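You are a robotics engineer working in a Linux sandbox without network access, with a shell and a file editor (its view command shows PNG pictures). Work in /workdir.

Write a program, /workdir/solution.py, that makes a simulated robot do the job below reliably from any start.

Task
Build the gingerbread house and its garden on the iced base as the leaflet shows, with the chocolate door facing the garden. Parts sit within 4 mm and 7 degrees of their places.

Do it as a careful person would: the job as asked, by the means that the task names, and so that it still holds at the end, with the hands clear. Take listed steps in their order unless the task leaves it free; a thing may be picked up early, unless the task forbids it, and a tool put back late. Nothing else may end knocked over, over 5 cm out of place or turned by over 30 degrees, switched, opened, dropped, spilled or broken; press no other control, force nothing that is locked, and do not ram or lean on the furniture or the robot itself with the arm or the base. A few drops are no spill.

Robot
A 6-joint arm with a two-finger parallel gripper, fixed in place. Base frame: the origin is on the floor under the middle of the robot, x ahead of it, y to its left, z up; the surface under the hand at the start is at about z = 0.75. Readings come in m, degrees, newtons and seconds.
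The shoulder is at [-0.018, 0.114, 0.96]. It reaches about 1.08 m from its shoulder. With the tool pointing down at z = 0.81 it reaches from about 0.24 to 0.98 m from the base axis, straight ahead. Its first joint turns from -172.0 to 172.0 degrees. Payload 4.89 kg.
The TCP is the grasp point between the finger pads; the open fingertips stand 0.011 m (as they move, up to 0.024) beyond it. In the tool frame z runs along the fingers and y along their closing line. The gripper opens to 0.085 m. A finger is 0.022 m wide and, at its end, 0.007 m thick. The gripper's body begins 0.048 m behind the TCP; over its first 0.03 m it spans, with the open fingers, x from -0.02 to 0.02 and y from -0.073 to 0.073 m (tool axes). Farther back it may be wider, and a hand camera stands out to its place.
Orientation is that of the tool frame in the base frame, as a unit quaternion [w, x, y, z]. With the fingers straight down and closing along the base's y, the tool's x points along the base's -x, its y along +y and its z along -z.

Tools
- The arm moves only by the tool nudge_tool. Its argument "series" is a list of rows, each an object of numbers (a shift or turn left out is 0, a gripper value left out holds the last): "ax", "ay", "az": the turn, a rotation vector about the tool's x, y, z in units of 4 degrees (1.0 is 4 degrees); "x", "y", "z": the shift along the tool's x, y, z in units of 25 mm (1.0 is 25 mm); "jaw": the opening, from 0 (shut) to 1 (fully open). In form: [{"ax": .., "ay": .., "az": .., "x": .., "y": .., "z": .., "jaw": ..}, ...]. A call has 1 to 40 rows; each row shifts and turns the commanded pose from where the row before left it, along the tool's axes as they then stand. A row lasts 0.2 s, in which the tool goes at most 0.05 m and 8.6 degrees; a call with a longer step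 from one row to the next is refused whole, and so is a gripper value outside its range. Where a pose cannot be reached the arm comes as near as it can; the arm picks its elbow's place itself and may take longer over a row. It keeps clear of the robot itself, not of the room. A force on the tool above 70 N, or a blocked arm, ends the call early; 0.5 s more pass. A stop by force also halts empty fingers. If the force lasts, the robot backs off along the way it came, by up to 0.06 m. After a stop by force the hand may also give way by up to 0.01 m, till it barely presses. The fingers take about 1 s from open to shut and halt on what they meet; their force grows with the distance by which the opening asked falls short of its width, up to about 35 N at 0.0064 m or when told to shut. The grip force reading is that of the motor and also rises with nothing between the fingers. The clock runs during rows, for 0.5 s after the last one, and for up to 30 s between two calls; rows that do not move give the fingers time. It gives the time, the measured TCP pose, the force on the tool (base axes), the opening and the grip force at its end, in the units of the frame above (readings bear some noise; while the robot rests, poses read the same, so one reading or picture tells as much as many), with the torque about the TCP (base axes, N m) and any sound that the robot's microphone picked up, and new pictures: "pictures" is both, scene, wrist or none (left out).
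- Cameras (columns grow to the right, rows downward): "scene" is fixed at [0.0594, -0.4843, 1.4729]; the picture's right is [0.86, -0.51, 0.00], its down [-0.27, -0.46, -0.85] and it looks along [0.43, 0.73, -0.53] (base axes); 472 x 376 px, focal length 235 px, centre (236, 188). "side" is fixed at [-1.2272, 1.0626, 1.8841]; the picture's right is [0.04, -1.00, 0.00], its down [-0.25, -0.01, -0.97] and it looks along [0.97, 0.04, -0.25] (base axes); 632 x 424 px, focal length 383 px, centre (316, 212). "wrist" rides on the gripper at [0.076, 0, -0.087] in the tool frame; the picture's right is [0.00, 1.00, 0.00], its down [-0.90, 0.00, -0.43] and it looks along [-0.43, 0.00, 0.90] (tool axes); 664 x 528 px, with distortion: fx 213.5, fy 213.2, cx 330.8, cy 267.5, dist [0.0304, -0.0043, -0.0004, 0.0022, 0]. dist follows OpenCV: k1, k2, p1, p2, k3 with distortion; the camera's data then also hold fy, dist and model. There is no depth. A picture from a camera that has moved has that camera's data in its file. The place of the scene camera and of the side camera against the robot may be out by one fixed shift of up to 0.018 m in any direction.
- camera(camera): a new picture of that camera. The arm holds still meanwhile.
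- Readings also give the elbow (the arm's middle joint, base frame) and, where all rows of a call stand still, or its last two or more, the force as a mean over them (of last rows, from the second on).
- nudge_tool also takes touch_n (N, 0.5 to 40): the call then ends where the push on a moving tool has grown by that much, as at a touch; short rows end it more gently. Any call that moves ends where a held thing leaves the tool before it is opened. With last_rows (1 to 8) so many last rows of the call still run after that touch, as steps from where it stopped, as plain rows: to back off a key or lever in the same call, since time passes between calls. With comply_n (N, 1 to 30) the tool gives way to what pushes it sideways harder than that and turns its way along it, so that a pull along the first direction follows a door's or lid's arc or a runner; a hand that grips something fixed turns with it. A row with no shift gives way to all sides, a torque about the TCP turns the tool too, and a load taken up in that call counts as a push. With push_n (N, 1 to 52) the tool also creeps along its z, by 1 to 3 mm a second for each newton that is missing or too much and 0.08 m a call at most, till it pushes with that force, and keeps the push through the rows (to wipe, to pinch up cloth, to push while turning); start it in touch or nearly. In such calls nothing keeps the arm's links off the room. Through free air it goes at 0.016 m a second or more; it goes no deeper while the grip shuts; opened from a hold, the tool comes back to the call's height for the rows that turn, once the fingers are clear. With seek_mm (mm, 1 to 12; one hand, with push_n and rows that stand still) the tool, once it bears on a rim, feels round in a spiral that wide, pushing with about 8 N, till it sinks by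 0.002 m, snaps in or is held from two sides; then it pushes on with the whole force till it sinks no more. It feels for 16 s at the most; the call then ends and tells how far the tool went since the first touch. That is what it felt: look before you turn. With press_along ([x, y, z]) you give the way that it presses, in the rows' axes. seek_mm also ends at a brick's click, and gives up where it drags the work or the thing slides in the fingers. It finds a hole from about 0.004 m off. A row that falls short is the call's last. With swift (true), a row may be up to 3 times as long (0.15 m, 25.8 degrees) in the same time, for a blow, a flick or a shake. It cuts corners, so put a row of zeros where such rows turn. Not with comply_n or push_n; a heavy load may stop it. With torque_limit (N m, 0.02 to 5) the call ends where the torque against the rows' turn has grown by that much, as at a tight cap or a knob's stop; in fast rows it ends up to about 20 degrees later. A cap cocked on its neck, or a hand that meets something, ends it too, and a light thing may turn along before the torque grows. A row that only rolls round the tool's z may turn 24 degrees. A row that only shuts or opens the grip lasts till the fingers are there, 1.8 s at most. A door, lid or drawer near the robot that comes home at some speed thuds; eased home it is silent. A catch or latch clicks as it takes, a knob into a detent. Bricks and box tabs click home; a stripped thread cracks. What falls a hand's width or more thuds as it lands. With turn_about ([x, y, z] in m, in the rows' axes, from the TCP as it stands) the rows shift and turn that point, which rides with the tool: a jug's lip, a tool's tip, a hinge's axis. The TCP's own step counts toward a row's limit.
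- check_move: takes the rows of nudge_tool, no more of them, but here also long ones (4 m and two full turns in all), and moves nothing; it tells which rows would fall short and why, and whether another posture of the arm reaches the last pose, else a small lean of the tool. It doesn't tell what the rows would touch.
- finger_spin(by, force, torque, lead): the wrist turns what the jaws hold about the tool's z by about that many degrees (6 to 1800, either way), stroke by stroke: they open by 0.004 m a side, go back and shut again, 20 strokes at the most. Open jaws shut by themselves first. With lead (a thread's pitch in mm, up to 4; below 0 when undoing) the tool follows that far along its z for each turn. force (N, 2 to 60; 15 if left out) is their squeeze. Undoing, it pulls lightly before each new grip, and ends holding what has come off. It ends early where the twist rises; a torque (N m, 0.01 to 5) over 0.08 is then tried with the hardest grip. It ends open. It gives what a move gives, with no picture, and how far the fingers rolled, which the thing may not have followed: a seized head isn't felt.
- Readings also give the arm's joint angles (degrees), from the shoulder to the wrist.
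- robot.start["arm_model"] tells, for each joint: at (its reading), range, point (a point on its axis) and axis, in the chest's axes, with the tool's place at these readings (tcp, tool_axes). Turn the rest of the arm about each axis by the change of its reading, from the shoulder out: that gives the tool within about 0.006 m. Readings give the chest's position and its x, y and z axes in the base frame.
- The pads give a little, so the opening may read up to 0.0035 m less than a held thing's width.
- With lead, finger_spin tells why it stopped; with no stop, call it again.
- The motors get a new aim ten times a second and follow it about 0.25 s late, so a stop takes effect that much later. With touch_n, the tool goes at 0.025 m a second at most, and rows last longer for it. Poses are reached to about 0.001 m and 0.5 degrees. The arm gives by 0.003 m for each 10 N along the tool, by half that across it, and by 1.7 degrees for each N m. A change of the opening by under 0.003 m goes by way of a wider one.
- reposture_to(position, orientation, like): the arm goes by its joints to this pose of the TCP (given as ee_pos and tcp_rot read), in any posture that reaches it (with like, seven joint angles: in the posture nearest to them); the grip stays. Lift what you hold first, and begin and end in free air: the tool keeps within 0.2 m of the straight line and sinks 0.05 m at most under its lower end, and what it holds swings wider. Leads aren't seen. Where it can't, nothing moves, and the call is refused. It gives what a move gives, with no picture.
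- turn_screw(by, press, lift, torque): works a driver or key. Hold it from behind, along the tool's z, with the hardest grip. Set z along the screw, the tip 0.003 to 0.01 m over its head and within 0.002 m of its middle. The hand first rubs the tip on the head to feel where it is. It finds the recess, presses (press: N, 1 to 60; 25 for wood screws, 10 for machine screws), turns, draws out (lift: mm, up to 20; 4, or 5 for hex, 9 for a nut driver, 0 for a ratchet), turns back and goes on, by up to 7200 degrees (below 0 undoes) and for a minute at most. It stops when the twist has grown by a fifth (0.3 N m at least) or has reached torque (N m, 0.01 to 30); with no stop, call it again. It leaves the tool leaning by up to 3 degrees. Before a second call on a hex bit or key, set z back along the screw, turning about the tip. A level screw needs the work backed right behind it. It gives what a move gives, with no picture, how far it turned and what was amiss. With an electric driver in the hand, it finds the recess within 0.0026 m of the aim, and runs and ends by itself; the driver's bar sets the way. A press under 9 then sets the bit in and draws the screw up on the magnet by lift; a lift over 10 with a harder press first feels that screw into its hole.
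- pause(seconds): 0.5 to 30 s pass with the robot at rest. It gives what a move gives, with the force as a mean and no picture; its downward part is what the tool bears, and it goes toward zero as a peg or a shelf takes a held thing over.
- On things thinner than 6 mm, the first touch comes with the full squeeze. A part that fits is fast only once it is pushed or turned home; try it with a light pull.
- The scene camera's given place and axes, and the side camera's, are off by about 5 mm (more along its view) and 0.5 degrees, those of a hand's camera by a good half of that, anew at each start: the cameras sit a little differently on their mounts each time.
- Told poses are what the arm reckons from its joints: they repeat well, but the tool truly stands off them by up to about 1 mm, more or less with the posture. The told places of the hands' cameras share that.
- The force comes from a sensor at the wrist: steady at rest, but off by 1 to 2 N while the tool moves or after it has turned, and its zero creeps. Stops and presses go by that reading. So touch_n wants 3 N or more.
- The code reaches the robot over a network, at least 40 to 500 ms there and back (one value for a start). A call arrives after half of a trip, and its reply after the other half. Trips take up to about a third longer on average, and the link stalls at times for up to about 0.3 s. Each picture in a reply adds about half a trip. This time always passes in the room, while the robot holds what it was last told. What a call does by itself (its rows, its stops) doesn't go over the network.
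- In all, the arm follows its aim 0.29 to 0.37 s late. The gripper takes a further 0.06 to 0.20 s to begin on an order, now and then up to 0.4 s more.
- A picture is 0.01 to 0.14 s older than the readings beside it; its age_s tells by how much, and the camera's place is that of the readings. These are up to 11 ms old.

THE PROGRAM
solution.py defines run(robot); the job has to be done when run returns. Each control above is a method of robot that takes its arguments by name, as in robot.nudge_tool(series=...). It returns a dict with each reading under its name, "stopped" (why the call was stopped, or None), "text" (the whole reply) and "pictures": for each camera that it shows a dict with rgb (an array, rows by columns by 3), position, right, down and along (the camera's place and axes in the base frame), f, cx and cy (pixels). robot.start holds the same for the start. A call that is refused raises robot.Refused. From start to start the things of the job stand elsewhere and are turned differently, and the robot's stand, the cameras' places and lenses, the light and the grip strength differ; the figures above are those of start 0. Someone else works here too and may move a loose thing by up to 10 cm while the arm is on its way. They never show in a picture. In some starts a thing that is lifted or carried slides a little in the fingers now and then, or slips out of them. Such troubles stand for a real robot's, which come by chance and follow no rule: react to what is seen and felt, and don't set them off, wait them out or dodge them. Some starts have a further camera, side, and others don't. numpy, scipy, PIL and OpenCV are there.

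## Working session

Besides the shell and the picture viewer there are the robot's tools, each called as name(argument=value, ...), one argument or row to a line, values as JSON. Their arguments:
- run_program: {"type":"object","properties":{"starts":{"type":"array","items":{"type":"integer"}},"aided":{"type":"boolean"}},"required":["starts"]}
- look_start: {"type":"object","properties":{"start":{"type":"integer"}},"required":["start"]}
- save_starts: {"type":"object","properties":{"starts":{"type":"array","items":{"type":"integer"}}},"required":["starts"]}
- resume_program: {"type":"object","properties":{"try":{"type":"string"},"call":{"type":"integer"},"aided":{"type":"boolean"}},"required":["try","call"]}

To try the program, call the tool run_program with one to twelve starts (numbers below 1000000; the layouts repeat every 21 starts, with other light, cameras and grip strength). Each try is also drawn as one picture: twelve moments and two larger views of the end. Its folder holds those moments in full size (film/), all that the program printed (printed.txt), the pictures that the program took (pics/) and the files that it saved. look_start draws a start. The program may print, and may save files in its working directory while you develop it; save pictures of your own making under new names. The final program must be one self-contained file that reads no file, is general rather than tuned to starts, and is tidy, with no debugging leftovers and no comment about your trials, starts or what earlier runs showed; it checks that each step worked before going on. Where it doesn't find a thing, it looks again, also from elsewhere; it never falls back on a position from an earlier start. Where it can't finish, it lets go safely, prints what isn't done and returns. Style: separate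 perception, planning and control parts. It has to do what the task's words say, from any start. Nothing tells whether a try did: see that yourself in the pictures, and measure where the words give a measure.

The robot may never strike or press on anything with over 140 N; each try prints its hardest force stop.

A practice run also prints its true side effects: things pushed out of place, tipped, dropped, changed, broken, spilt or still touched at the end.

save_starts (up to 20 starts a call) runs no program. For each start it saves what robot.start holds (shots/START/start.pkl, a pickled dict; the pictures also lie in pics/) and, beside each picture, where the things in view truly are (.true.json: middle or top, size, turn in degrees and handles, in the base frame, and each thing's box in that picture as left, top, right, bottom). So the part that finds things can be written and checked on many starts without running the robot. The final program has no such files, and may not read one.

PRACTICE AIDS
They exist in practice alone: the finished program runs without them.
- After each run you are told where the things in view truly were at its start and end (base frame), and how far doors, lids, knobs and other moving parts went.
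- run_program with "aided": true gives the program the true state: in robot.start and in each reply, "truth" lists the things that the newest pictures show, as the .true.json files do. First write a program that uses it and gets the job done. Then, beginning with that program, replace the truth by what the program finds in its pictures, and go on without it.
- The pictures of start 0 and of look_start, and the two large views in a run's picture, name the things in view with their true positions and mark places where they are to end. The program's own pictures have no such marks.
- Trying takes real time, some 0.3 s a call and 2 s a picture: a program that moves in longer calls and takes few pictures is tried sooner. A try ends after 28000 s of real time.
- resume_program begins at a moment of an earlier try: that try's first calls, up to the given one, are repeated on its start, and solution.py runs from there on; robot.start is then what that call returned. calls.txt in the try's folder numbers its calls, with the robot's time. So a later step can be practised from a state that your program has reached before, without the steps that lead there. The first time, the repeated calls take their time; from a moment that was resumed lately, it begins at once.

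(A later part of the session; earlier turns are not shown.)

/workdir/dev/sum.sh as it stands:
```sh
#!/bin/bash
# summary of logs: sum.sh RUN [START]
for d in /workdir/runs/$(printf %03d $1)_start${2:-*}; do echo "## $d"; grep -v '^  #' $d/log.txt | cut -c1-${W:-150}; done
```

```bash
/workdir/dev/sum.sh 15 | grep -v 'follow.*\] 1.0 \['
```

```text
## /workdir/runs/015_start0
spot 0.875
spot 0.929
calibrate [569.21 222.47 775.60   0.00   0.00 -45.06] [ 2.41  1.04  6.78  0.13 -0.03  0.10] [ 1.18  1.16  1.19] 0.999
pop [162.56 -15.42 -20.08] (array([164.02, -25.27,  -5.07]), array([ 0.61,  0.76, -0.22])) 0.916
pop [280.07 -49.05  34.42] (array([279.85, -49.83,  34.73]), array([ 0.06,  0.06, -1.00])) 0.898
===== wall
fit wall [-179.99   55.50  -18.19   -0.16   -0.01   89.95] [ 0.50 -0.01 -0.19 -0.11  0.09 -0.05] 0.933 opening 0.02
   register [-0.20  0.04  0.10 -0.04 -0.05 -0.01] 360
   align 8 [-0.10 -0.45 -0.10] 0.496
   follow [ 0.02 -0.00 -0.02 -0.00  0.00 -0.00] 0.91 [ 0.50 -0.00 -0.92 -0.00  0.67 -0.00] 0.82
   seated [ 0.17  0.10  0.60  0.09  0.09  0.09]
   inspect [-1.12  0.33  1.67  0.19  0.88 -0.05] 0.955
===== wall
fit wall [-224.91   55.67  -18.48   -0.08   -0.01   89.94] [ 0.67 -0.09 -0.48 -0.06  0.04 -0.06] 0.906 opening 0.02
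   follow [-0.01  0.00 -0.00 -0.00 -0.00  0.00] 0.94 [-0.01  0.00  0.00 -0.00 -0.00  0.00] 0.94
   follow [ 0.03 -0.00 -0.02 -0.00  0.02  0.00] 0.88 [ 0.20 -0.00 -0.37 -0.00  0.26  0.00] 1.0
   register [-0.01 -0.00  0.13 -0.07 -0.01  0.01] 298
   align 1 [ 0.05 -0.13 -0.10] 0.186
   follow [-0.02  0.00  0.00 -0.00 -0.02  0.00] 0.83 [-0.25 -0.00  0.48 -0.00 -0.41  0.00] 0.92
   seated [ 0.03 -0.28  1.00 -0.08 -0.12  0.07]
   inspect [-0.77 -0.14  1.20  0.11  0.79 -0.31] 0.825
===== gable
door 1.0410315
fit gable [-274.98   55.87  -18.18    0.17   -0.05  -90.02] [-0.87  0.02 -0.18  0.14  0.08 -0.02] 0.888 opening 0.02
   follow [-0.01 -0.00  0.02 -0.00 -0.01  0.00] 0.8 [-0.04 -0.00  0.08 -0.00 -0.02  0.00] 0.8
   follow [ 0.03  0.00  0.01  0.00  0.00  0.00] 0.8 [ 0.17  0.00 -0.04  0.00 -0.09 -0.00] 0.8
   register [ 0.01 -0.21  0.10  0.04 -0.06 -0.01] 424
   align 2 [-0.14  0.11 -0.37] 0.21
   follow [-0.02 -0.00  0.00  0.00  0.01 -0.00] 0.8 [-0.12  0.00  0.07  0.00  0.07 -0.00] 0.8
   seated [ 0.53  0.73 12.93 -0.14 -0.15 -0.09]
   follow [-0.00 -0.00  0.01  0.00  0.00 -0.00] 0.8 [-0.03  0.00  0.06  0.00  0.00 -0.00] 0.8
   register [ 0.24  0.02  0.01  0.01 -0.06 -0.02] 424
   align 3 [ 0.01  0.07  0.12] 0.124
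   follow [-0.01  0.00 -0.00  0.00  0.01  0.00] 0.8 [-0.05  0.00  0.01  0.00  0.04  0.00] 0.8
   seated [-0.31  0.02  1.22  0.31  0.56 -0.10]
   inspect [-0.86  0.50  0.97  0.67  1.30  0.21] 0.865
===== gable
fit gable [-324.88   55.57  -18.10    0.03   -0.11   90.03] [ 0.57 -0.12 -0.10 -0.05 -0.09  0.03] 0.92 opening 0.02
   follow [-0.00  0.00  0.01  0.00 -0.00 -0.00] 0.82 [-0.02  0.00  0.06  0.00 -0.01  0.00] 0.82
   follow [ 0.01 -0.00 -0.00 -0.00  0.03  0.00] 0.73 [ 0.02 -0.00 -0.05 -0.00  0.07  0.00] 0.73
   register [-0.03 -0.49 -0.16 -0.02  0.02 -0.03] 382
   align 8 [ 0.19 -0.28 -0.20] 0.513
   follow [ 0.00  0.00  0.01 -0.00  0.04  0.00] 0.82 [-0.03 -0.00  0.05 -0.00  0.07  0.00] 0.82
   seated [ 0.51 -0.46  0.80  0.07  0.15  0.15]
   inspect [ 1.52 -0.45 -1.58 -0.18 -0.31  0.02] 0.72
===== roof panel
fit roof panel [-194.57 -110.13  -18.04   -0.09   -0.01    0.03] [ 0.43 -0.13 -0.04 -0.09 -0.01  0.03] 0.983 opening 0.034
   follow [-0.02  0.00 -0.00 -0.01 -0.00  0.02] 0.62 [-0.49 -0.06  6.38  0.50  0.68  0.02] 0.69
   follow [-0.05 -0.00  0.04  0.00 -0.01  0.02] 0.48 [-0.36 -0.09  6.03  0.68  0.16  0.06] 0.7
   register [ 0.38  0.07  0.12  0.02 -0.02 -0.02] 274
   align 5 [ 0.18  0.09  0.32] 0.264
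   follow [-0.01 -0.00  0.03 -0.00 -0.03  0.00] 0.71 [-0.27 -0.00  0.66 -0.10  0.47 -0.02] 0.72
   seated [-0.22 -0.07  0.82  0.10 -0.00  0.08]
   inspect [ 0.37  0.49 -0.55  0.01 -0.08  0.09] 0.984
===== roof panel
fit roof panel [-319.86 -110.24  -17.81    0.08   -0.01   -0.04] [ 0.14 -0.24  0.19  0.08 -0.01 -0.04] 1.0 opening 0.034
   follow [-0.02  0.00 -0.06 -0.02  0.06  0.04] 0.61 [-0.63 -0.03  6.41  0.12  1.07 -0.01] 0.7
   follow [-0.05  0.00  0.01 -0.02  0.00  0.04] 0.52 [-0.45 -0.10  4.74  0.92  0.54  0.04] 0.69
   register [-0.04 -0.13  0.42  0.05 -0.03 -0.03] 277
   align 13 [-0.34  0.15 -0.13] 0.751
   follow [ 0.18 -0.00 -0.02  0.00  0.28 -0.02] 0.5 [-0.32 -0.28 -4.33  2.34  2.50 -0.10] 0.68
   seated [ 1.00 -0.63  5.35 -2.44 -2.61 -0.17]
   follow [ 0.07  0.00 -0.00 -0.00  0.14  0.05] 0.42 [-0.71 -0.07  0.43 -0.47  2.98  1.00] 0.7
   register [-0.10  0.03  0.37  0.02 -0.04 -0.03] 271
   align 7 [-0.12  0.17  0.16] 0.211
   follow [-0.01 -0.00  0.04  0.02 -0.11 -0.07] 0.53 [ 0.85  0.24  2.82 -1.95 -3.59 -0.03] 0.6
   seated [ 0.90  0.99  1.58 -0.20  0.11 -0.11]
   inspect [-0.82  1.51 -0.14  0.18 -0.32  0.11] 0.959
===== candy stick
fit candy stick [ 250.61 -129.77   -6.02   -0.02   -0.02   90.10] [ 0.23 -0.61 -0.02 -0.02 -0.00  0.10] 0.776 opening 0.024
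   follow [-0.00  0.00  0.00 -0.00  0.00  0.00] 0.9 [-0.00  0.02 -0.02 -0.00  0.02  0.00] 0.91
   follow [ 0.08  0.00  0.00 -0.00 -0.01 -0.00] 0.95 [ 0.14  0.01  0.18 -0.00 -0.20 -0.07] 0.94
   register [ 0.14 -0.11  0.11  0.02 -0.01 -0.01] 363
   align 0 [-0.01 -0.01  0.05] 0.308
   follow [ 0.01 -0.00  0.00  0.00  0.00 -0.00] 0.95 [ 0.01 -0.01  0.24  0.00 -0.19 -0.07] 0.94
   seated [-0.04  0.14  0.15  0.23  0.07 -0.31]
   inspect [ 0.45  0.52 -0.71  0.51  0.00  0.14] 0.852
===== tree
fit tree [179.97  55.26 -18.09   0.10   0.00  89.70] [ 0.26  0.03 -0.09  0.07 -0.06 -0.30] 0.784 opening 0.02
   follow [-0.02  0.00 -0.01  0.00 -0.02  0.00] 0.54 [ 0.13 -0.00  0.13  0.00 -1.10 -0.00] 0.77
   follow [-0.02  0.00 -0.01 -0.00 -0.02  0.00] 0.23 [-5.62  0.00 -2.28  0.00  0.48 -0.00] 0.62
   register [ 0.25 -0.03  0.23  0.03 -0.03  0.03] 200
   align 0 [-0.04 -0.21  0.02] 0.231
   follow [-0.02 -0.00 -0.01  0.00  0.00 -0.00] 0.23 [ 4.62 -0.00  0.70 -0.00  8.14 -0.00] 0.62
   seated [-14.16  -0.04  -0.22   0.05   8.18   0.11]
   inspect [ 1.04 -0.19  0.14 -0.38  1.42  0.13] 0.0
===== tree
fit tree [224.97  54.92 -18.13   0.07  -0.06  89.84] [-0.08  0.03 -0.13  0.01 -0.08 -0.16] 0.795 opening 0.02
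   follow [ 0.01 -0.00 -0.00  0.00  0.02 -0.00] 0.69 [-0.15  0.00  0.22  0.00  0.25  0.00] 0.69
   follow [-0.01  0.00  0.00  0.00 -0.02  0.00] 0.69 [ 0.37 -0.00 -0.52 -0.00 -0.43  0.00] 0.69
   register [-0.37  0.02  0.11  0.06 -0.06 -0.01] 169
   align 1 [ 0.13  0.18 -0.18] 0.246
   follow [-0.01  0.00  0.00 -0.00 -0.02  0.00] 0.69 [ 0.52 -0.00 -0.69 -0.00 -0.58  0.00] 0.75
   seated [-0.51 -0.57  1.02  0.07  0.02  0.10]
   inspect [ 1.20 -0.54 -0.55  0.00 -0.76 -0.33] 0.877
===== cake pop
fit cake pop [165.44 -26.41  -5.02  61.68 -46.95   0.11] [ 1.47 -1.08  0.02  0.75  0.90  0.00] 0.975 opening 0.036
   pop [-0.10 -0.13 18.21] [-49.10  -0.00  28.16] 0.954
pop [-200.00 -110.00   -6.00] (array([-200.69, -110.36,   -5.70]), array([-0.01,  0.98, -0.20])) 0.933
fit cake pop [-200.87 -110.59   -5.70   77.52    0.90   -0.26] [-0.18 -0.04  0.22 -0.93 -0.32 -0.00] 0.951 opening 0.036
TROUBLE the fingers met something
real time 650.165 cpu 54.998 3.13.15 (main, Aug  5 2026, 12:25:43) [GCC 15.3.0]
## /workdir/runs/015_start1
spot 0.915
spot 0.87
calibrate [640.33 364.65 776.12   0.00   0.00 -45.08] [-0.62  0.49 -3.70  0.13  0.22 -0.12] [ 1.04  1.03  1.07] 0.999
pop [143.11 120.03 -23.64] (array([147.04,  99.27,  -6.33]), array([-0.05, -0.98, -0.19])) 0.93
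pop [  46.26 -187.22   -5.55] (array([  46.42, -186.71,   -5.48]), array([ 0.89,  0.40, -0.22])) 0.947
===== wall
fit wall [-180.37   54.70  -18.14    0.05   -0.09   89.93] [-0.30  0.37 -0.14 -0.02 -0.09 -0.07] 0.906 opening 0.02
   register [-0.20 -0.16  0.01 -0.04 -0.03  0.01] 374
   align 6 [-0.03 -0.34  0.05] 0.429
   seated [ 0.15 -0.11  0.75 -0.20  0.06  0.18]
   inspect [-0.68 -0.14  1.64 -0.34  0.35  0.16] 0.855
===== wall
fit wall [-224.88   54.78  -18.21    0.03   -0.10   90.00] [-0.22 -0.12 -0.21 -0.05 -0.09 -0.00] 0.906 opening 0.02
   follow [ 0.01 -0.00 -0.01 -0.00  0.03  0.00] 0.67 [ 0.40  0.00 -0.69 -0.00  0.61  0.00] 1.0
   register [ 0.00 -0.12 -0.32 -0.04  0.02 -0.02] 332
   align 1 [-0.02 -0.02  0.01] 0.163
   seated [ 0.29  0.00  1.71  0.20  0.15 -0.06]
   inspect [-0.14 -0.14  1.34 -0.18  0.38  0.14] 0.882
===== gable
door 1.0388561
fit gable [-275.09   54.93  -17.98    0.10   -0.04  -90.13] [ 0.07 -0.09  0.02  0.09  0.04 -0.13] 0.949 opening 0.02
   follow [ 0.06  0.00 -0.00  0.00  0.01 -0.00] 0.67 [ 0.57  0.00 -0.14  0.00 -0.39  0.00] 1.0
   register [ 0.35  0.21 -0.14  0.11 -0.08 -0.01] 439
   align 2 [-0.31  0.11  0.21] 0.365
   seated [-0.48  0.18  0.61 -0.07  0.04  0.04]
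   inspect [-1.46  0.69  0.27  0.32  0.65 -0.20] 0.939
===== gable
fit gable [-325.37   54.82  -18.12    0.06   -0.01   89.97] [-0.18  0.37 -0.12  0.03 -0.04 -0.03] 0.955 opening 0.02
   follow [ 0.02 -0.00  0.00  0.00 -0.03  0.00] 0.75 [ 0.05 -0.00 -0.01  0.00 -0.08  0.00] 0.75
   register [-0.41 -0.33 -0.41  0.01  0.09  0.01] 391
   align 5 [ 0.06 -0.07 -0.41] 0.248
   follow [ 0.04 -0.00  0.00  0.00 -0.01 -0.00] 0.67 [ 1.01 -0.00 -2.06 -0.00  1.32  0.00] 1.0
   seated [-2.86  0.53  2.58 -0.03  1.55  0.21]
   follow [-0.02  0.00 -0.01 -0.00  0.05  0.00] 0.92 [-0.34  0.00  0.69 -0.00 -0.42  0.00] 0.83
   register [-0.42 -0.13 -0.52  0.01  0.09  0.01] 392
   align 5 [-0.05  0.26 -0.38] 0.437
   follow [-0.10  0.00  0.00  0.00 -0.01  0.00] 0.42 [-1.05 -0.00  1.75  0.00  0.14  0.00] 0.83
   seated [ 0.92  0.03 27.80 -0.05  0.29  0.19]
   follow [-0.01 -0.00 -0.00 -0.00  0.01  0.00] 0.83 [-0.04 -0.00 -0.03  0.00  0.02 -0.00] 0.58
   register [-0.28 -0.30 -0.51  0.01  0.10  0.01] 394
   align 13 [ 0.10  0.41  0.29] 0.808
   follow [-0.03  0.00  0.00 -0.00  0.00 -0.00] 0.67 [-0.11 -0.00  0.09 -0.00  0.03  0.00] 0.67
   seated [-0.26  0.93  1.00 -0.11 -0.24 -0.31]
   inspect [ 0.87  0.96 -0.24  0.23 -1.51 -0.20] 0.908
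===== roof panel
fit roof panel [-194.71 -110.43  -18.05   -0.05    0.01   -0.03] [ 0.29 -0.43 -0.05 -0.05  0.01 -0.03] 0.992 opening 0.034
   follow [-0.02 -0.00  0.00  0.00 -0.02 -0.03] 0.6 [-0.53 -0.06  6.30 -0.02  0.17 -0.09] 0.72
   follow [-0.04 -0.00  0.03  0.00 -0.02 -0.05] 0.54 [ 0.57 -0.07  3.95  0.02 -3.11 -0.34] 0.67
   register [ 0.33 -0.22 -0.06  0.03 -0.00  0.08] 300
   align 13 [ 0.05  0.09 -0.23] 0.594
   follow [ 0.00 -0.00  0.03  0.00  0.17  0.09] 0.55 [-0.55  0.01 -0.02  0.01  1.62  0.38] 0.66
   seated [ 0.23  0.84  0.90  0.22 -0.00  0.29]
   inspect [ 0.35  0.25  3.34 -5.06  0.02 -0.16] 0.992
===== roof panel
fit roof panel [-319.90 -110.49  -18.29   -0.07    0.01   -0.04] [ 0.10 -0.49 -0.29 -0.07  0.01 -0.04] 1.0 opening 0.034
   follow [-0.01 -0.00 -0.00  0.00  0.00  0.04] 0.75 [ 0.48 -0.01  3.34 -0.14 -2.65 -0.25] 0.61
   follow [-0.02  0.00 -0.04 -0.00  0.04  0.10] 0.66 [ 0.67 -0.20  3.29  1.41 -2.77  0.88] 0.61
   register [-0.48 -0.19  0.09  0.07  0.01 -0.08] 300
   align 1 [ 0.27  0.03 -0.84] 0.339
   follow [-0.06  0.00 -0.02 -0.02 -0.09  0.15] 0.62 [ 0.45  0.12  2.83 -0.85 -2.46  0.02] 0.68
   seated [-0.11  0.16 -0.34 -0.20 -0.14 -0.03]
   inspect [-0.94  0.16 -0.19 -0.04 -0.06 -0.12] 0.967
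===== candy stick
fit candy stick [ 251.17 -129.54   -6.32    0.05    0.05   90.00] [ 0.46 -1.17 -0.32  0.07 -0.00 -0.00] 0.856 opening 0.024
   follow [-0.00  0.00 -0.00 -0.00  0.00  0.00] 0.91 [ 0.02  0.02 -0.25 -0.00  0.18  0.01] 0.91
   follow [ 0.00  0.00 -0.00 -0.00  0.00 -0.00] 0.91 [ 0.01  0.04 -0.13 -0.00  0.11 -0.08] 0.9
   register [ 0.03 -0.33 -0.27  0.03 -0.00 -0.01] 373
   align 5 [ 0.08  0.38  0.23] 0.398
   follow [ 0.01 -0.00 -0.00  0.00 -0.00 -0.00] 0.91 [ 0.05 -0.00 -0.02  0.00 -0.02 -0.00] 0.9
   seated [-0.07 -0.23 -0.27 -0.07  0.04  0.02]
   inspect [ 0.40  0.86 -0.66  0.34 -0.01 -0.13] 0.88
===== tree
fit tree [180.00  54.64 -18.11   0.08  -0.02  90.03] [-0.36  0.00 -0.11  0.04 -0.07  0.03] 0.795 opening 0.02
   follow [ 0.02 -0.00  0.01  0.00 -0.00 -0.00] 0.94 [ 0.54 -0.00 -0.67  0.00 -0.45 -0.00] 0.94
   follow [ 0.02  0.00  0.02  0.00 -0.03 -0.00] 0.75 [ 0.23  0.00 -0.01 -0.00 -0.46 -0.00] 0.88
   register [ 0.33 -0.12  0.05  0.09  0.08 -0.02] 179
   align 2 [-0.16  0.09  0.21] 0.195
   follow [-0.03 -0.00 -0.03  0.00  0.03 -0.00] 0.81 [ 0.15 -0.00 -0.51  0.00  0.07 -0.00] 0.81
   seated [ 0.08  0.17  0.71 -0.06 -0.18  0.04]
   inspect [ 1.19  0.18 -0.24  0.18 -0.48 -0.04] 0.821
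===== tree
fit tree [224.89  54.71 -18.06   0.10   0.03  89.78] [-0.29  0.11 -0.06  0.08 -0.05 -0.22] 0.84 opening 0.02
   follow [-0.01  0.00 -0.00  0.00 -0.01 -0.00] 0.88 [-0.08  0.00  0.10  0.00  0.03 -0.00] 0.88
   follow [ 0.00  0.00  0.02  0.00 -0.06 -0.00] 0.88 [-0.04  0.00  0.16  0.00 -0.28 -0.00] 0.88
   register [ 0.10  0.19 -0.07  0.09 -0.09 -0.04] 176
   align 4 [-0.07  0.28 -0.14] 0.308
   follow [ 0.01 -0.00 -0.01 -0.00  0.03  0.00] 0.94 [ 0.46 -0.00 -0.70 -0.00 -0.25  0.00] 0.94
   seated [ 0.09 -0.19  0.66 -0.00  0.12  0.08]
   inspect [ 1.38  0.24 -0.45  0.48 -1.11  1.17] 0.918
===== cake pop
TROUBLE there is no room to grip it
real time 630.865 cpu 49.025 3.13.15 (main, Aug  5 2026, 12:25:43) [GCC 15.3.0]
```

```bash
cd /workdir; ls; ls src dev runs; wc -l src/*; cat src/10_geometry.py src/20_kit.py
```

```text
__pycache__
dev
pics
runs
shots
solution.py
src
start0
dev:
build.sh
cam0.py
ctl0.py
fitbase.py
lib.py
mont.py
sum.sh

runs:
002_start20
003_start0
004_start0
005_start0
006_start0
007_start0
008_start0
009_start0
009_start17
009_start2
010_start0
011_start0
011_start1
011_start2
011_start3
012_start0
012_start1
013_start0
014_start0
015_start0
015_start1

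src:
10_geometry.py
20_kit.py
30_perception.py
35_parts.py
40_planning.py
50_control.py
60_job.py
90_debug.py
  223 src/10_geometry.py
  136 src/20_kit.py
  230 src/30_perception.py
  177 src/35_parts.py
  185 src/40_planning.py
   76 src/50_control.py
  222 src/60_job.py
   43 src/90_debug.py
 1292 total
"""Builds the gingerbread house and its garden on the iced base.

Parts: geometry, kit model, perception, planning, control, job.
Poses are 4x4 matrices, lengths are metres and angles degrees.  The kit frame has its origin in the
middle of the iced top, z up, and the garden on its -y side.
"""
from dataclasses import dataclass, field, replace
from functools import cached_property, lru_cache
from itertools import pairwise

import cv2
import numpy as np
from scipy.ndimage import gaussian_filter1d
from scipy.optimize import least_squares
from scipy.spatial.transform import Rotation

MM = 0.001


# ======================================================================================== geometry

def shift(x=0.0, y=0.0, z=0.0):
    T = np.eye(4)
    T[:3, 3] = x, y, z
    return T


def turn(x=0.0, y=0.0, z=0.0):
    """The pose that turns by this rotation vector."""
    T = np.eye(4)
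    T[:3, :3] = cv2.Rodrigues(np.radians([x, y, z]))[0]
    return T


def step(v):
    """The pose for six numbers: a shift in millimetres and a rotation vector."""
    return shift(*np.multiply(v[:3], MM)) @ turn(*v[3:])


def rotvec(T):
    return Rotation.from_matrix(T[:3, :3]).as_rotvec(degrees=True)


def inv(T):
    return np.linalg.inv(T)


def apply(T, points):
    return np.asarray(points) @ T[:3, :3].T + T[:3, 3]


def unit(v):
    return v / (np.linalg.norm(v, axis=-1, keepdims=True) + 1e-12)


def wrap(angle, around=0.0):
    return (angle - around + 180.0) % 360.0 - 180.0 + around


def bearing(v):
    return float(np.degrees(np.arctan2(v[1], v[0])))


def swing(a, b):
    """The shortest turn that takes direction a to direction b."""
    axis = np.cross(a, b) + [1e-9, 0, 0]
    return turn(*axis / np.linalg.norm(axis) * angle_between(a, b))


def angle_between(a, b):
    return float(np.degrees(np.arctan2(np.linalg.norm(np.cross(a, b)), np.dot(a, b))))


def apart(a, b):
    """How far two poses are from each other: distance and angle."""
    return np.linalg.norm(a[:3, 3] - b[:3, 3]), np.linalg.norm(rotvec(inv(a) @ b))


def cross2(a, b):
    return a[..., 0] * b[..., 1] - a[..., 1] * b[..., 0]


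def grid(*axes):
    """Every combination of the values, one to a row."""
    return np.stack(np.meshgrid(*axes, indexing="ij"), -1).reshape(-1, len(axes))


def between(a, b, count):
    return a + (b - a) * np.arange(1, count + 1)[:, None] / (count + 1)


class Prism:
    """An outline (x, z) drawn out from y = near to y = far, all in millimetres, set at `frame`."""

    def __init__(self, outline, near, far, frame=np.eye(4)):
        corners = np.array(outline, float) * MM
        if cross2(corners, np.roll(corners, -1, 0)).sum() < 0:
            corners = corners[::-1]
        self.corners, self.sides = corners, np.roll(corners, -1, 0) - corners
        self.near, self.far = near * MM, far * MM
        self.frame, self.into = frame, inv(frame)
        self.vertices = self.lift(corners, [self.near, self.far])

    def lift(self, flat, depths):
        return apply(self.frame, np.vstack([np.insert(flat, 1, y, axis=1) for y in depths]))

    def covers(self, q):
        """Whether the points (x, z) lie within the outline."""
        a, d = self.corners - q[:, None], self.sides
        straddles = (a[..., 1] > 0) != (a[..., 1] + d[:, 1] > 0)
        return (straddles & (cross2(a, d) * d[:, 1] > 0)).sum(1) % 2 == 1

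    def blocks(self, points, eye):
        """Whether the prism lies between each point and the eye."""
        p = apply(self.into, points)
        d = apply(self.into, eye) - p
        t = (np.array([self.near, self.far]) - p[:, 1:2]) / (d[:, 1:2] + 1e-12)
        t0, t1 = np.maximum(t.min(1), 0), np.minimum(t.max(1), 1)
        start, way = (p + t0[:, None] * d)[:, ::2], ((t1 - t0)[:, None] * d)[:, None, ::2]
        a = self.corners - start[:, None]
        det = cross2(way, self.sides) + 1e-18
        s, u = cross2(a, self.sides) / det, cross2(a, way) / det
        return (t1 > t0) & (((s > 0) & (s < 1) & (u >= 0) & (u < 1)).any(1) | self.covers(start))

    def skin(self, spacing=3 * MM):
        """Points all over the surface."""
        cover = lambda a, b: np.linspace(a, b, int(np.linalg.norm(b - a) / spacing) + 2)
        rim = np.vstack([cover(a, a + side) for a, side in zip(self.corners, self.sides)])
        face = grid(*map(cover, self.corners.min(0), self.corners.max(0)))
        return np.vstack([self.lift(rim, cover(self.near, self.far)),
                          self.lift(face[self.covers(face)], [self.near, self.far])])

    @cached_property
    def edges(self):
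        """Samples on the edges: points, directions, and the normals of the two faces that meet there."""
        n = len(self.corners)
        normals = np.insert(unit(self.sides[:, ::-1] * [1, -1]), 1, 0, axis=1) @ self.frame[:3, :3].T
        near, far, axis = self.vertices[:n], self.vertices[n:], self.frame[:3, 1]
        rows = []
        for i in range(n):
            for a, b, other, least in ((near[i], near[(i + 1) % n], -axis, 1), (far[i], far[(i + 1) % n], axis, 1),
                                       (near[i], far[i], normals[i - 1], 4)):
                count = max(least, int(np.linalg.norm(b - a) / (3 * MM)))
                rows += [(point, unit(b - a), normals[i], other) for point in between(a, b, count)]
        return np.array(rows).transpose(1, 0, 2)

    def contours(self, eye, grazing):
        """The edge samples that face the eye: points, directions, outward normals, and which are on the rim."""
        points, along, first, second = self.edges
        a, b = ((unit(eye - points) * normal).sum(1) for normal in (first, second))
        rim = (a > 0) != (b > 0)
        keep = rim | ((np.minimum(a, b) > grazing) & ((first * second).sum(1) < 0.8))
        return points[keep], along[keep], unit(first + second)[keep], rim[keep]


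class Ball:
    """A ball around the origin, with the methods of a prism."""

    def __init__(self, diameter):
        self.radius = diameter / 2 * MM
        self.vertices = self.skin(self.radius / 2)

    def blocks(self, points, eye):
        way = unit(eye - points)
        t = -(points * way).sum(1)
        return (t > 0) & (np.linalg.norm(points + t[:, None] * way, axis=1) < self.radius)

    def skin(self, spacing=3 * MM):
        count = int(4 * np.pi * (self.radius / spacing) ** 2)
        z, angle = np.linspace(-1, 1, count), np.arange(count) * np.pi * (3 - np.sqrt(5))
        return self.radius * np.c_[np.sqrt(1 - z * z) * np.cos(angle), np.sqrt(1 - z * z) * np.sin(angle), z]

    def contours(self, eye, grazing):
        sine, facing = self.radius / np.linalg.norm(eye), swing([0, 0, 1], unit(eye))
        out = apply(facing, np.insert(np.array(ring(0, 0, 2, 48)) * np.sqrt(1 - sine ** 2), 2, sine, axis=1))
        return self.radius * out, unit(np.cross(eye, out)), out, np.ones(len(out), bool)


class Shape:
    """A rigid thing made of prisms and balls; the `rough` ones are too inexact to give contours."""

    def __init__(self, *exact, rough=()):
        self.exact, self.solids = exact, [*exact, *rough]

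    @cached_property
    def skin(self):
        return np.vstack([solid.skin() for solid in self.solids])

    def contours(self, eye, grazing=0.2):
        return [np.concatenate(column) for column in zip(*(solid.contours(eye, grazing) for solid in self.exact))]


class Tracing(Shape):
    """Contour samples as one picture showed them; they hold as long as the point of view changes little."""

    def __init__(self, columns):
        super().__init__()
        self.columns = columns

    def contours(self, eye, grazing=None):
        return self.columns


LYING = np.eye(4)[[0, 2, 1, 3]]      # frame of a prism with outline (x, y), drawn along z
SIDEWAYS = np.eye(4)[[1, 0, 2, 3]]   # frame of a prism with outline (y, z), drawn along x


def mirrored(half):
    return list(half) + [(-x, z) for x, z in reversed(half) if x]


def oblong(x, y, width, length):
    return [(x + i * width / 2, y + j * length / 2) for i, j in ((-1, -1), (1, -1), (1, 1), (-1, 1))]


def ring(x, y, diameter, count=24):
    angles = np.arange(count) * 2 * np.pi / count
    return [(x + diameter / 2 * np.cos(a), y + diameter / 2 * np.sin(a)) for a in angles]


def block(x, y, width, length, bottom, top):
    return Prism(oblong(x, y, width, length), bottom, top, LYING)



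# ======================================================================================= kit model

BASE_HEIGHT = 0.776                      # of the iced top over the floor, roughly
BOARD, TABLE = -18 * MM, -26 * MM        # in the kit frame
PITCH = 38.0                             # of the roof
BALL_RADIUS, STICK = 12 * MM, 50 * MM    # of a cake pop; the stick is counted from the ball's middle

BASE_SLOTS = [oblong(side * x, y, width, length) for side in (-1, 1)
              for x, y, width, length in ((43, 40, 9.1, 126.6), (86, -50, 21.6, 9.1), (62, -103, 61.6, 9.1))]
BASE_HOLES = [ring(side * 36, -58, 6.8, 8) for side in (-1, 1)]
BASE_PATH = [ring(0, -28 - 24 * k, 15.9, 16) for k in range(4)]
BOARD_OUTLINE = block(0, -20, 760, 340, -26, -18)
RACKS = -180, -225, -275, -325, 180, 225, 275, 320
FIXTURES = Shape(block(0, 0, 240, 250, -18, 0), block(250, -50, 100, 28, -18, -4),
                 *[block(x, y, 8, 6, -18, -4) for x in (205, 295) for y in (-139, -121)],
                 *[block(x + side * 7, 55, 5, 50, -18, -10) for x in RACKS for side in (-1, 1)])
OUT_OF_BOUNDS = Shape(Prism([(158, -26), (250, 245), (420, 245), (420, -26)], -300, 300, SIDEWAYS),
                      block(480, 0, 80, 800, 590, 600))


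def on_slope(down, up):
    """The point of a gable that is `down` its slope from the apex and `up` off that slope."""
    c, s = np.cos(np.radians(PITCH)), np.sin(np.radians(PITCH))
    return down * c + up * s, 101 - down * s + up * c


def plate(half_outline):
    return Shape(Prism(mirrored(half_outline), -4, 4))


@dataclass(eq=False)
class Kind:
    """A kind of part.  Lengths are in millimetres."""
    name: str
    shape: Shape
    tint: tuple          # its shares of red and green under white light
    width: float         # where it is gripped
    squeeze: float       # the opening to ask for: enough to hold it, too little to crush it
    tips: float          # the height in its own frame to which the fingertips go down
    lead_in: float       # the way that it goes into its place
    stray: tuple = (4, 2, 0.5, 0.3, 0.3, 1.5)    # how it may be off where it rests: shifts and turns in its own axes
    slide: tuple = (4, 0.05, 4, 0.05, 5, 0.05)   # how it may move in the fingers, in the tool's axes

    @property
    def foot(self):
        """The points of its underside."""
        points = self.shape.skin
        return points[points[:, 2] < points[:, 2].min() + 0.5 * MM]

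    @property
    def release(self):
        return (self.width + 8) * MM


GINGER = 0.51, 0.305
WALL = Kind("wall", plate([(61, 0), (62.5, 1.5), (62.5, 73), (50, 73), (47.7, 70), (47.7, 38), (38.3, 38),
                           (38.3, 70), (36, 73)]), GINGER, 8, 4.5, 55, 12)
GABLE = Kind("gable", plate([(36, 0), (38.3, 3), (38.3, 28), (47.7, 28), (47.7, 3), (50, 0), (62.5, 0), (62.5, 52.2),
                             on_slope(53, 0), on_slope(53, 8), on_slope(51, 11), on_slope(43, 11), on_slope(41, 8),
                             on_slope(41, 0), (0, 101)]), GINGER, 8, 4.5, 75, 62)
ROOF = Kind("roof panel", Shape(block(0, 0, 92, 136, 0, 8), rough=[Prism(ring(0, 0, 22, 12), 8, 28, LYING)]),
            GINGER, 22, 19.3, 11, 11, (4, 4, 0.7, 0.3, 0.3, 3), (3, 0.5, 3, 2, 5, 5))
CANDY = Kind("candy stick", Shape(Prism(ring(0, 0, 12), -65, 65)), (0.6, 0.19), 12, 10, -2.5, 4,
             (4, 4, 0.7, 0.3, 0.01, 3), (6, 0.2, 3, 0.01, 5, 0.5))
TREE = Kind("tree", plate([(10, 0), (10, 18), (26, 18), (13, 39.5), (20, 39.5), (8, 60), (14, 60), (0, 82)]),
            (0.25, 0.475), 8, 6.6, 52, 12)
POP = Kind("cake pop", Shape(Ball(24), Prism(ring(0, 0, 6, 16), -50, -11, LYING)), (0.42, 0.26), 24, 22.9, -6.5, 12,
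           slide=(4, 1, 4, 8, 12, 8))
FENCE = Kind("fence", plate([(28.5, 0), (30, 1.5), (30, 38.5), (24, 45), (18, 38.5), (18, 28), (14, 28), (14, 38.5),
                             (8, 45), (2, 38.5), (2, 28)]), (0.445, 0.355), 8, 6.6, 25, 12)
PLATES = WALL, GABLE, TREE, FENCE


@dataclass(eq=False)
class Part:
    """A part, where it is thought to be (None if unknown), and the poses in which it would sit right."""
    kind: Kind
    pose: np.ndarray
    seats: list
    seated: bool = False


def leaflet():
    """The parts in the order of building.  Their first poses only tell where to look for them."""
    def at(x, y, z, yaw=0):
        return shift(x * MM, y * MM, z * MM) @ turn(z=yaw)

    def spun(seat, count=2):
        return [seat @ turn(z=360 * k / count) for k in range(count)]

    racks, sides = iter(at(x, 55, -18, 90) for x in RACKS), (1, -1)
    eave, height = on_slope(47, 0)
    return [*[Part(WALL, next(racks), spun(at(43 * side, 40, -12, 90))) for side in sides],
            *[Part(GABLE, next(racks), spun(at(0, y, 0))) for y in (-3, 83)],
            *[Part(ROOF, at(x, -110, -18), spun(at(eave * side, 40, height) @ turn(y=PITCH * side)))
              for x, side in zip((-195, -320), sides)],
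            Part(CANDY, at(250, -130, -6, 90), spun(at(0, 40, 109.5))),
            *[Part(TREE, next(racks), spun(at(-86 * side, -50, -12))) for side in sides],
            *[Part(POP, None, spun(at(-36 * side, -58, 38), 24)) for side in sides],
            *[Part(FENCE, next(racks), spun(at(-62 * side, -103, -12))) for side in sides]]


# ---------------------------------------------------------------------------------------- the hand

CAMERA_BODY = Shape(Prism([(37, -145), (37, -120), (62, -92), (91, -78), (106, -112)], -18, 18))
WRIST_JOINT, WRIST_LENGTH = Ball(130).skin(8 * MM), 0.242
DOWN = turn(y=180)


def hand(x, y, z, heading, lean=0.0):
    """A tool pose.  The camera looks toward `heading`; `lean` swings the fingers that way."""
    return shift(x, y, z) @ turn(z=heading) @ turn(y=-lean) @ DOWN


def fingertip(opening):
    """How far the fingertips stand beyond the TCP."""
    return np.sqrt(0.0575 ** 2 - (opening / 2 - 0.0057) ** 2) - 0.033


@lru_cache(None)
def gripper(opening):
    """The gripper's shape in the tool frame."""
    h, t = opening / 2 / MM, fingertip(opening) / MM
    knuckle = np.interp(opening, [0, 0.04, 0.085], [55, 61, 62]), np.interp(opening, [0, 0.085], [-63, -87])
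    finger = [(h, t), (h + 8, t), (h + 14, t - 22), (h + 15, t - 37), (h, t - 37)]
    joint = [(h, t - 37), (h + 20, t - 37), (h + 32, t - 47), (knuckle[0] + 7, knuckle[1] + 3),
             (knuckle[0] + 5, knuckle[1] - 7), (20, -90), (7, -78), (h, t - 50)]
    link = [(h + 1, t - 40), (h + 14, t - 40), (20, -78), (7, -78)]
    prisms = [Prism(ring(0, 0, 78, 12), -190, -66, LYING), block(0, 0, 38, 36, -66, -50),
              block(-48, 0, 21, 44, -135, -85)]
    for side in (-1, 1):
        for outline, half in ((finger, 11), (joint, 14), (link, 19.5)):
            prisms.append(Prism([(side * y, z) for y, z in outline], -half, half, SIDEWAYS))
    return Shape(*prisms)
```

```bash
cd /workdir; cat src/30_perception.py
```

```text
# ====================================================================================== perception

CAMERA_MOUNT = shift(0.076, 0, -0.087) @ turn(y=-25.5) @ turn(z=90)


@dataclass
class Rig:
    """What is calibrated: the kit frame in the robot's frame, the camera on the tool, and its white balance."""
    kit: np.ndarray = field(default_factory=lambda: shift(z=BASE_HEIGHT))
    mount: np.ndarray = field(default_factory=CAMERA_MOUNT.copy)
    gain: np.ndarray = field(default_factory=lambda: np.ones(3))


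def reading_pose(reply):
    """The tool's pose in the robot's frame; the wrist camera's axes, where given, are the finer reading."""
    T = shift(*reply["ee_pos"])
    picture = (reply.get("pictures") or {}).get("wrist")
    if picture:
        axes = np.array([picture[k] for k in ("right", "down", "along")]).T
        T[:3, :3] = Rotation.from_matrix(axes).as_matrix() @ CAMERA_MOUNT[:3, :3].T
    else:
        T[:3, :3] = Rotation.from_quat(np.roll(reply["tcp_rot"], -1)).as_matrix()
    return T


class Shot:
    """A wrist picture.  `told` is the tool's pose by the arm's reckoning, `tool` the best estimate of it."""

    def __init__(self, reply, rig):
        picture = reply["pictures"]["wrist"]
        self.rgb = (np.asarray(picture["rgb"]) * rig.gain).astype(np.float32)
        self.focal = np.array([picture["f"], picture.get("fy", picture["f"])])
        self.centre = np.array([picture["cx"], picture["cy"]])
        self.distortion = np.asarray(picture.get("dist", np.zeros(5)), float)
        self.tool = self.told = inv(rig.kit) @ reading_pose(reply)
        self.mount, self.gripper = rig.mount, gripper(round(reply["width"], 4))

    @property
    def camera(self):
        return self.tool @ self.mount

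    @property
    def eye(self):
        return self.camera[:3, 3]

    def project(self, points, camera=None):
        q = apply(inv(self.camera if camera is None else camera), points)
        depth = np.maximum(q[..., 2], 0.3 * np.abs(q[..., :2]).max(-1) + 1e-6)
        x, y = q[..., 0] / depth, q[..., 1] / depth
        k1, k2, p1, p2, k3 = self.distortion
        r = np.minimum(x * x + y * y, 4.5)
        gain = 1 + r * (k1 + r * (k2 + r * k3))
        return np.stack([x * gain + 2 * p1 * x * y + p2 * (r + 2 * x * x),
                         y * gain + 2 * p2 * x * y + p1 * (r + 2 * y * y)], -1) * self.focal + self.centre

    def rays(self, pixels):
        """Unit directions of view through the pixels."""
        flat = (np.reshape(pixels, (-1, 1, 2)) - self.centre) / self.focal
        flat = cv2.undistortPoints(flat, np.eye(3), self.distortion)[:, 0]
        return unit(np.c_[flat, np.ones(len(flat))]) @ self.camera[:3, :3].T

    def sample(self, pixels, image=None, smooth=cv2.INTER_LINEAR):
        spots = np.asarray(pixels, np.float32)
        values = cv2.remap(self.rgb if image is None else image, spots.reshape(-1, spots.shape[-2], 2), None, smooth,
                           borderMode=cv2.BORDER_REPLICATE)
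        return values.reshape(spots.shape[:-1] + values.shape[2:])

    def framed(self, pixels, margin=5):
        return ((pixels > margin) & (pixels < np.array(self.rgb.shape[1::-1]) - 1 - margin)).all(-1)

    def mask(self, things=(), margin=3):
        """The pixels that the gripper and the things, given as (shape, pose), may cover."""
        mask = np.zeros(self.rgb.shape[:2], np.uint8)
        for shape, at in [(self.gripper, self.tool), *things]:
            for solid in shape.solids:
                pixels = self.project(apply(at, solid.vertices))
                if self.framed(pixels, -100).any():
                    cv2.fillConvexPoly(mask, cv2.convexHull(np.round(pixels).astype(np.int32)), 1)
        return cv2.dilate(mask, np.ones((2 * margin + 1,) * 2, np.uint8))

    def sees(self, points, things=()):
        """Which points show in the picture, past the gripper and the things."""
        seen = self.framed(self.project(points))
        for shape, at in [(self.gripper, self.tool), *things]:
            local, eye = apply(inv(at), points), apply(inv(at), self.eye)
            for solid in shape.solids:
                if seen.any():
                    seen[seen] = ~solid.blocks(local[seen], eye)
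        return seen

    def normals(self, points, along):
        """Pixels of edge samples, and unit normals of the edges in the picture."""
        pixels = self.project(points)
        tangent = unit(self.project(points + along * 0.1 * MM) - pixels)
        return pixels, tangent[..., ::-1] * [-1, 1]

    def find_edges(self, pixels, normals, reach, rising=False):
        """Where the clearest edge lies along each normal, and how strong it is."""
        steps = np.arange(-reach - 2, reach + 2.01, 0.25)
        line = pixels[:, None] + normals[:, None] * steps[:, None]
        tangent = (normals[:, ::-1] * [1, -1])[:, None]
        profile = np.mean([self.sample(line + k * tangent, smooth=cv2.INTER_CUBIC) for k in (-1, 0, 1)], 0)
        slope = 4 * gaussian_filter1d(profile, 2, axis=1, order=1)
        strength = slope.mean(2) if rising else np.sqrt((slope ** 2).mean(2))
        peaks = (strength[:, 1:-1] >= strength[:, :-2]) & (strength[:, 1:-1] > strength[:, 2:])
        merit = peaks * strength[:, 1:-1] * (np.abs(steps[1:-1]) <= reach) / (1 + (steps[1:-1] / reach) ** 2)
        rows, i = np.arange(len(pixels)), merit.argmax(1) + 1
        a, b, c = (strength[rows, i + k] for k in (-1, 0, 1))
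        offset = steps[i] + 0.25 * np.clip((a - c) / (2 * (a - 2 * b + c) - 1e-9), -1, 1)
        return pixels + normals * offset[:, None], np.where(merit.max(1) > 0, b, 0)

    def top_view(self, level, things=()):
        """The picture laid out on a level plane: the cells' places, their colours, and which are in plain view."""
        axis = np.arange(-0.55, 0.55, CELL)
        x, y = np.meshgrid(axis + self.tool[0, 3], axis + self.tool[1, 3])
        places = np.dstack([x, y, np.full_like(x, level)])
        pixels = self.project(places)
        seen = self.framed(pixels) & (self.sample(pixels, self.mask(things), cv2.INTER_NEAREST) == 0)
        return places, self.sample(pixels), seen


CELL = 2.5 * MM      # of top views


def match_pattern(places, evidence, outlines, half):
    """The level pose at which the outlines best match the evidence of a top view, and the match (0 to 1)."""
    noise = np.random.default_rng(0).normal(0, 0.01, evidence.shape)
    evidence = (cv2.GaussianBlur(evidence, (0, 0), 1.5) + noise).astype(np.float32)
    best = None, 0.0
    for yaw in range(0, 360, 3):
        pattern = np.zeros((2 * half + 1,) * 2, np.float32)
        for outline in outlines:
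            corners = np.array(outline) * MM @ turn(z=yaw)[:2, :2].T / CELL + half
            cv2.fillPoly(pattern, [np.round(corners * 16).astype(np.int32)], 1.0, shift=4)
        match = cv2.matchTemplate(evidence, cv2.GaussianBlur(pattern, (0, 0), 1.5), cv2.TM_CCOEFF_NORMED)
        _, score, _, (column, row) = cv2.minMaxLoc(match)
        if score > best[1]:
            best = shift(*places[row + half, column + half]) @ turn(z=yaw), score
    return best


def solve(misfit, start, spread, softness):
    """Robust least squares on pixel misfits, with each unknown held toward zero by its spread."""
    def residuals(v):
        r = misfit(v)
        return np.r_[np.sign(r) * softness * np.sqrt(np.log1p((r / softness) ** 2)), v / spread]

    return least_squares(residuals, start, x_scale=spread, max_nfev=25).x


# ------------------------------------------------------------------------------------ the iced base

def base_edges():
    """Samples on the edges of the iced top: points, directions, and normals toward the icing."""
    rows = []
    rims = [(o, 0, 1) for o in BASE_SLOTS + BASE_HOLES] + [(o, 0.8, 1) for o in BASE_PATH]
    for outline, height, sign in rims + [(oblong(0, 0, 240.2, 250.2), 0, -1)]:
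        corners = np.c_[outline, np.full(len(outline), height)] * MM
        for a, b in zip(corners, np.roll(corners, -1, 0)):
            count, along = max(1, int(np.linalg.norm(b - a) / (4 * MM))), unit(b - a)
            rows += [(point, along, sign * np.cross(along, [0, 0, 1])) for point in between(a, b, count)]
    return np.array(rows).transpose(1, 0, 2)


BASE_EDGES = base_edges()


def match_base(shot, base, reach, things=()):
    """Edge points of the iced top, the pixels where they were found, their normals, and the share of the
    visible ones that were found."""
    points, along, toward_icing = BASE_EDGES
    seen = shot.sees(apply(base, points), things)
    if seen.sum() < 10:
        return points[:0], np.zeros((0, 2)), np.zeros((0, 2)), 0.0
    placed = apply(base, points[seen])
    pixels, normals = shot.normals(placed, along[seen] @ base[:3, :3].T)
    icing = shot.project(placed + toward_icing[seen] @ base[:3, :3].T * 0.1 * MM) - pixels
    normals *= np.sign((icing * normals).sum(1))[:, None]
    found, strength = shot.find_edges(pixels, normals, reach, rising=True)
    good = strength > 4
    return points[seen][good], found[good], normals[good], good.mean()


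def spot_base(shot):
    """A rough pose of the iced base from its pattern of slots, and how well that matched (0 to 1)."""
    places, colours, seen = shot.top_view(0.0)
    grey = colours.min(2)
    around = cv2.morphologyEx(grey, cv2.MORPH_CLOSE, np.ones((9, 9), np.uint8))
    dark = np.clip((around - grey) / (around + 20), 0, 0.4) * seen
    on_white = np.clip(around / np.percentile(around[seen], 98), 0, 1) ** 2
    return match_pattern(places, dark * on_white, BASE_SLOTS + BASE_HOLES + BASE_PATH, 55)


def register(shot, reaches=(4, 2, 1.5), slack=1.5, twist=0.15, things=()):
    """The base's pose as this shot shows it, and the number of edge points that bear it out."""
    v = np.zeros(6)
    for reach in reaches:
        points, found, normals, _ = match_base(shot, step(v), reach, things)
        if len(points) < 30:
            return np.eye(4), 0
        misfit = lambda v: ((shot.project(apply(step(v), points)) - found) * normals).sum(1)
        v = solve(misfit, v, np.array([slack] * 3 + [min(twist, 0.3)] * 2 + [twist]), reach / 4)
    return step(v), int((np.abs(misfit(v)) < 0.7).sum())


def calibrate(shots, rig):
    """A better rig from several shots of the base, and the share of the base's edges that bear it out."""
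    def unpack(v):
        cameras = [shot.tool @ step(v[10 + 6 * i:16 + 6 * i]) @ CAMERA_MOUNT @ step(v[4:10])
                   for i, shot in enumerate(shots)]
        return step([*v[:3], 0, 0, v[3]]), cameras

    def misfit(v):
        base, cameras = unpack(v)
        return np.concatenate([((shot.project(apply(base, points), camera) - found) * normals).sum(1)
                               for shot, camera, (points, found, normals, _) in zip(shots, cameras, matches)])

    own = [register(shot, (10, 6, 3, 2), 20, 3)[0] for shot in shots]
    matches = [match_base(shot, base, 2) for shot, base in zip(shots, own)]
    if min(len(match[0]) for match in matches) < 30:
        return rig, 0.0
    spread = np.array([50, 50, 20, 10] + [6] * 3 + [0.6] * 3 + ([0.3] * 3 + [0.05] * 3) * len(shots))
    v = solve(misfit, solve(misfit, 0 * spread, spread, 5.0), spread, 0.5)
    share = (np.abs(misfit(v)) < 0.7).mean() * np.mean([match[3] for match in matches])
    spots = grid(np.arange(-100, 101, 20), np.arange(-80, 121, 20), [0]) * MM
    icing = [shot.sample(shot.project(p[shot.sees(p)])) for shot, p in zip(shots, (apply(b, spots) for b in own))]
    gain = rig.gain * 170 / np.median(np.vstack(icing), 0)
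    return Rig(rig.kit @ unpack(v)[0], CAMERA_MOUNT @ step(v[4:10]), gain), share
```

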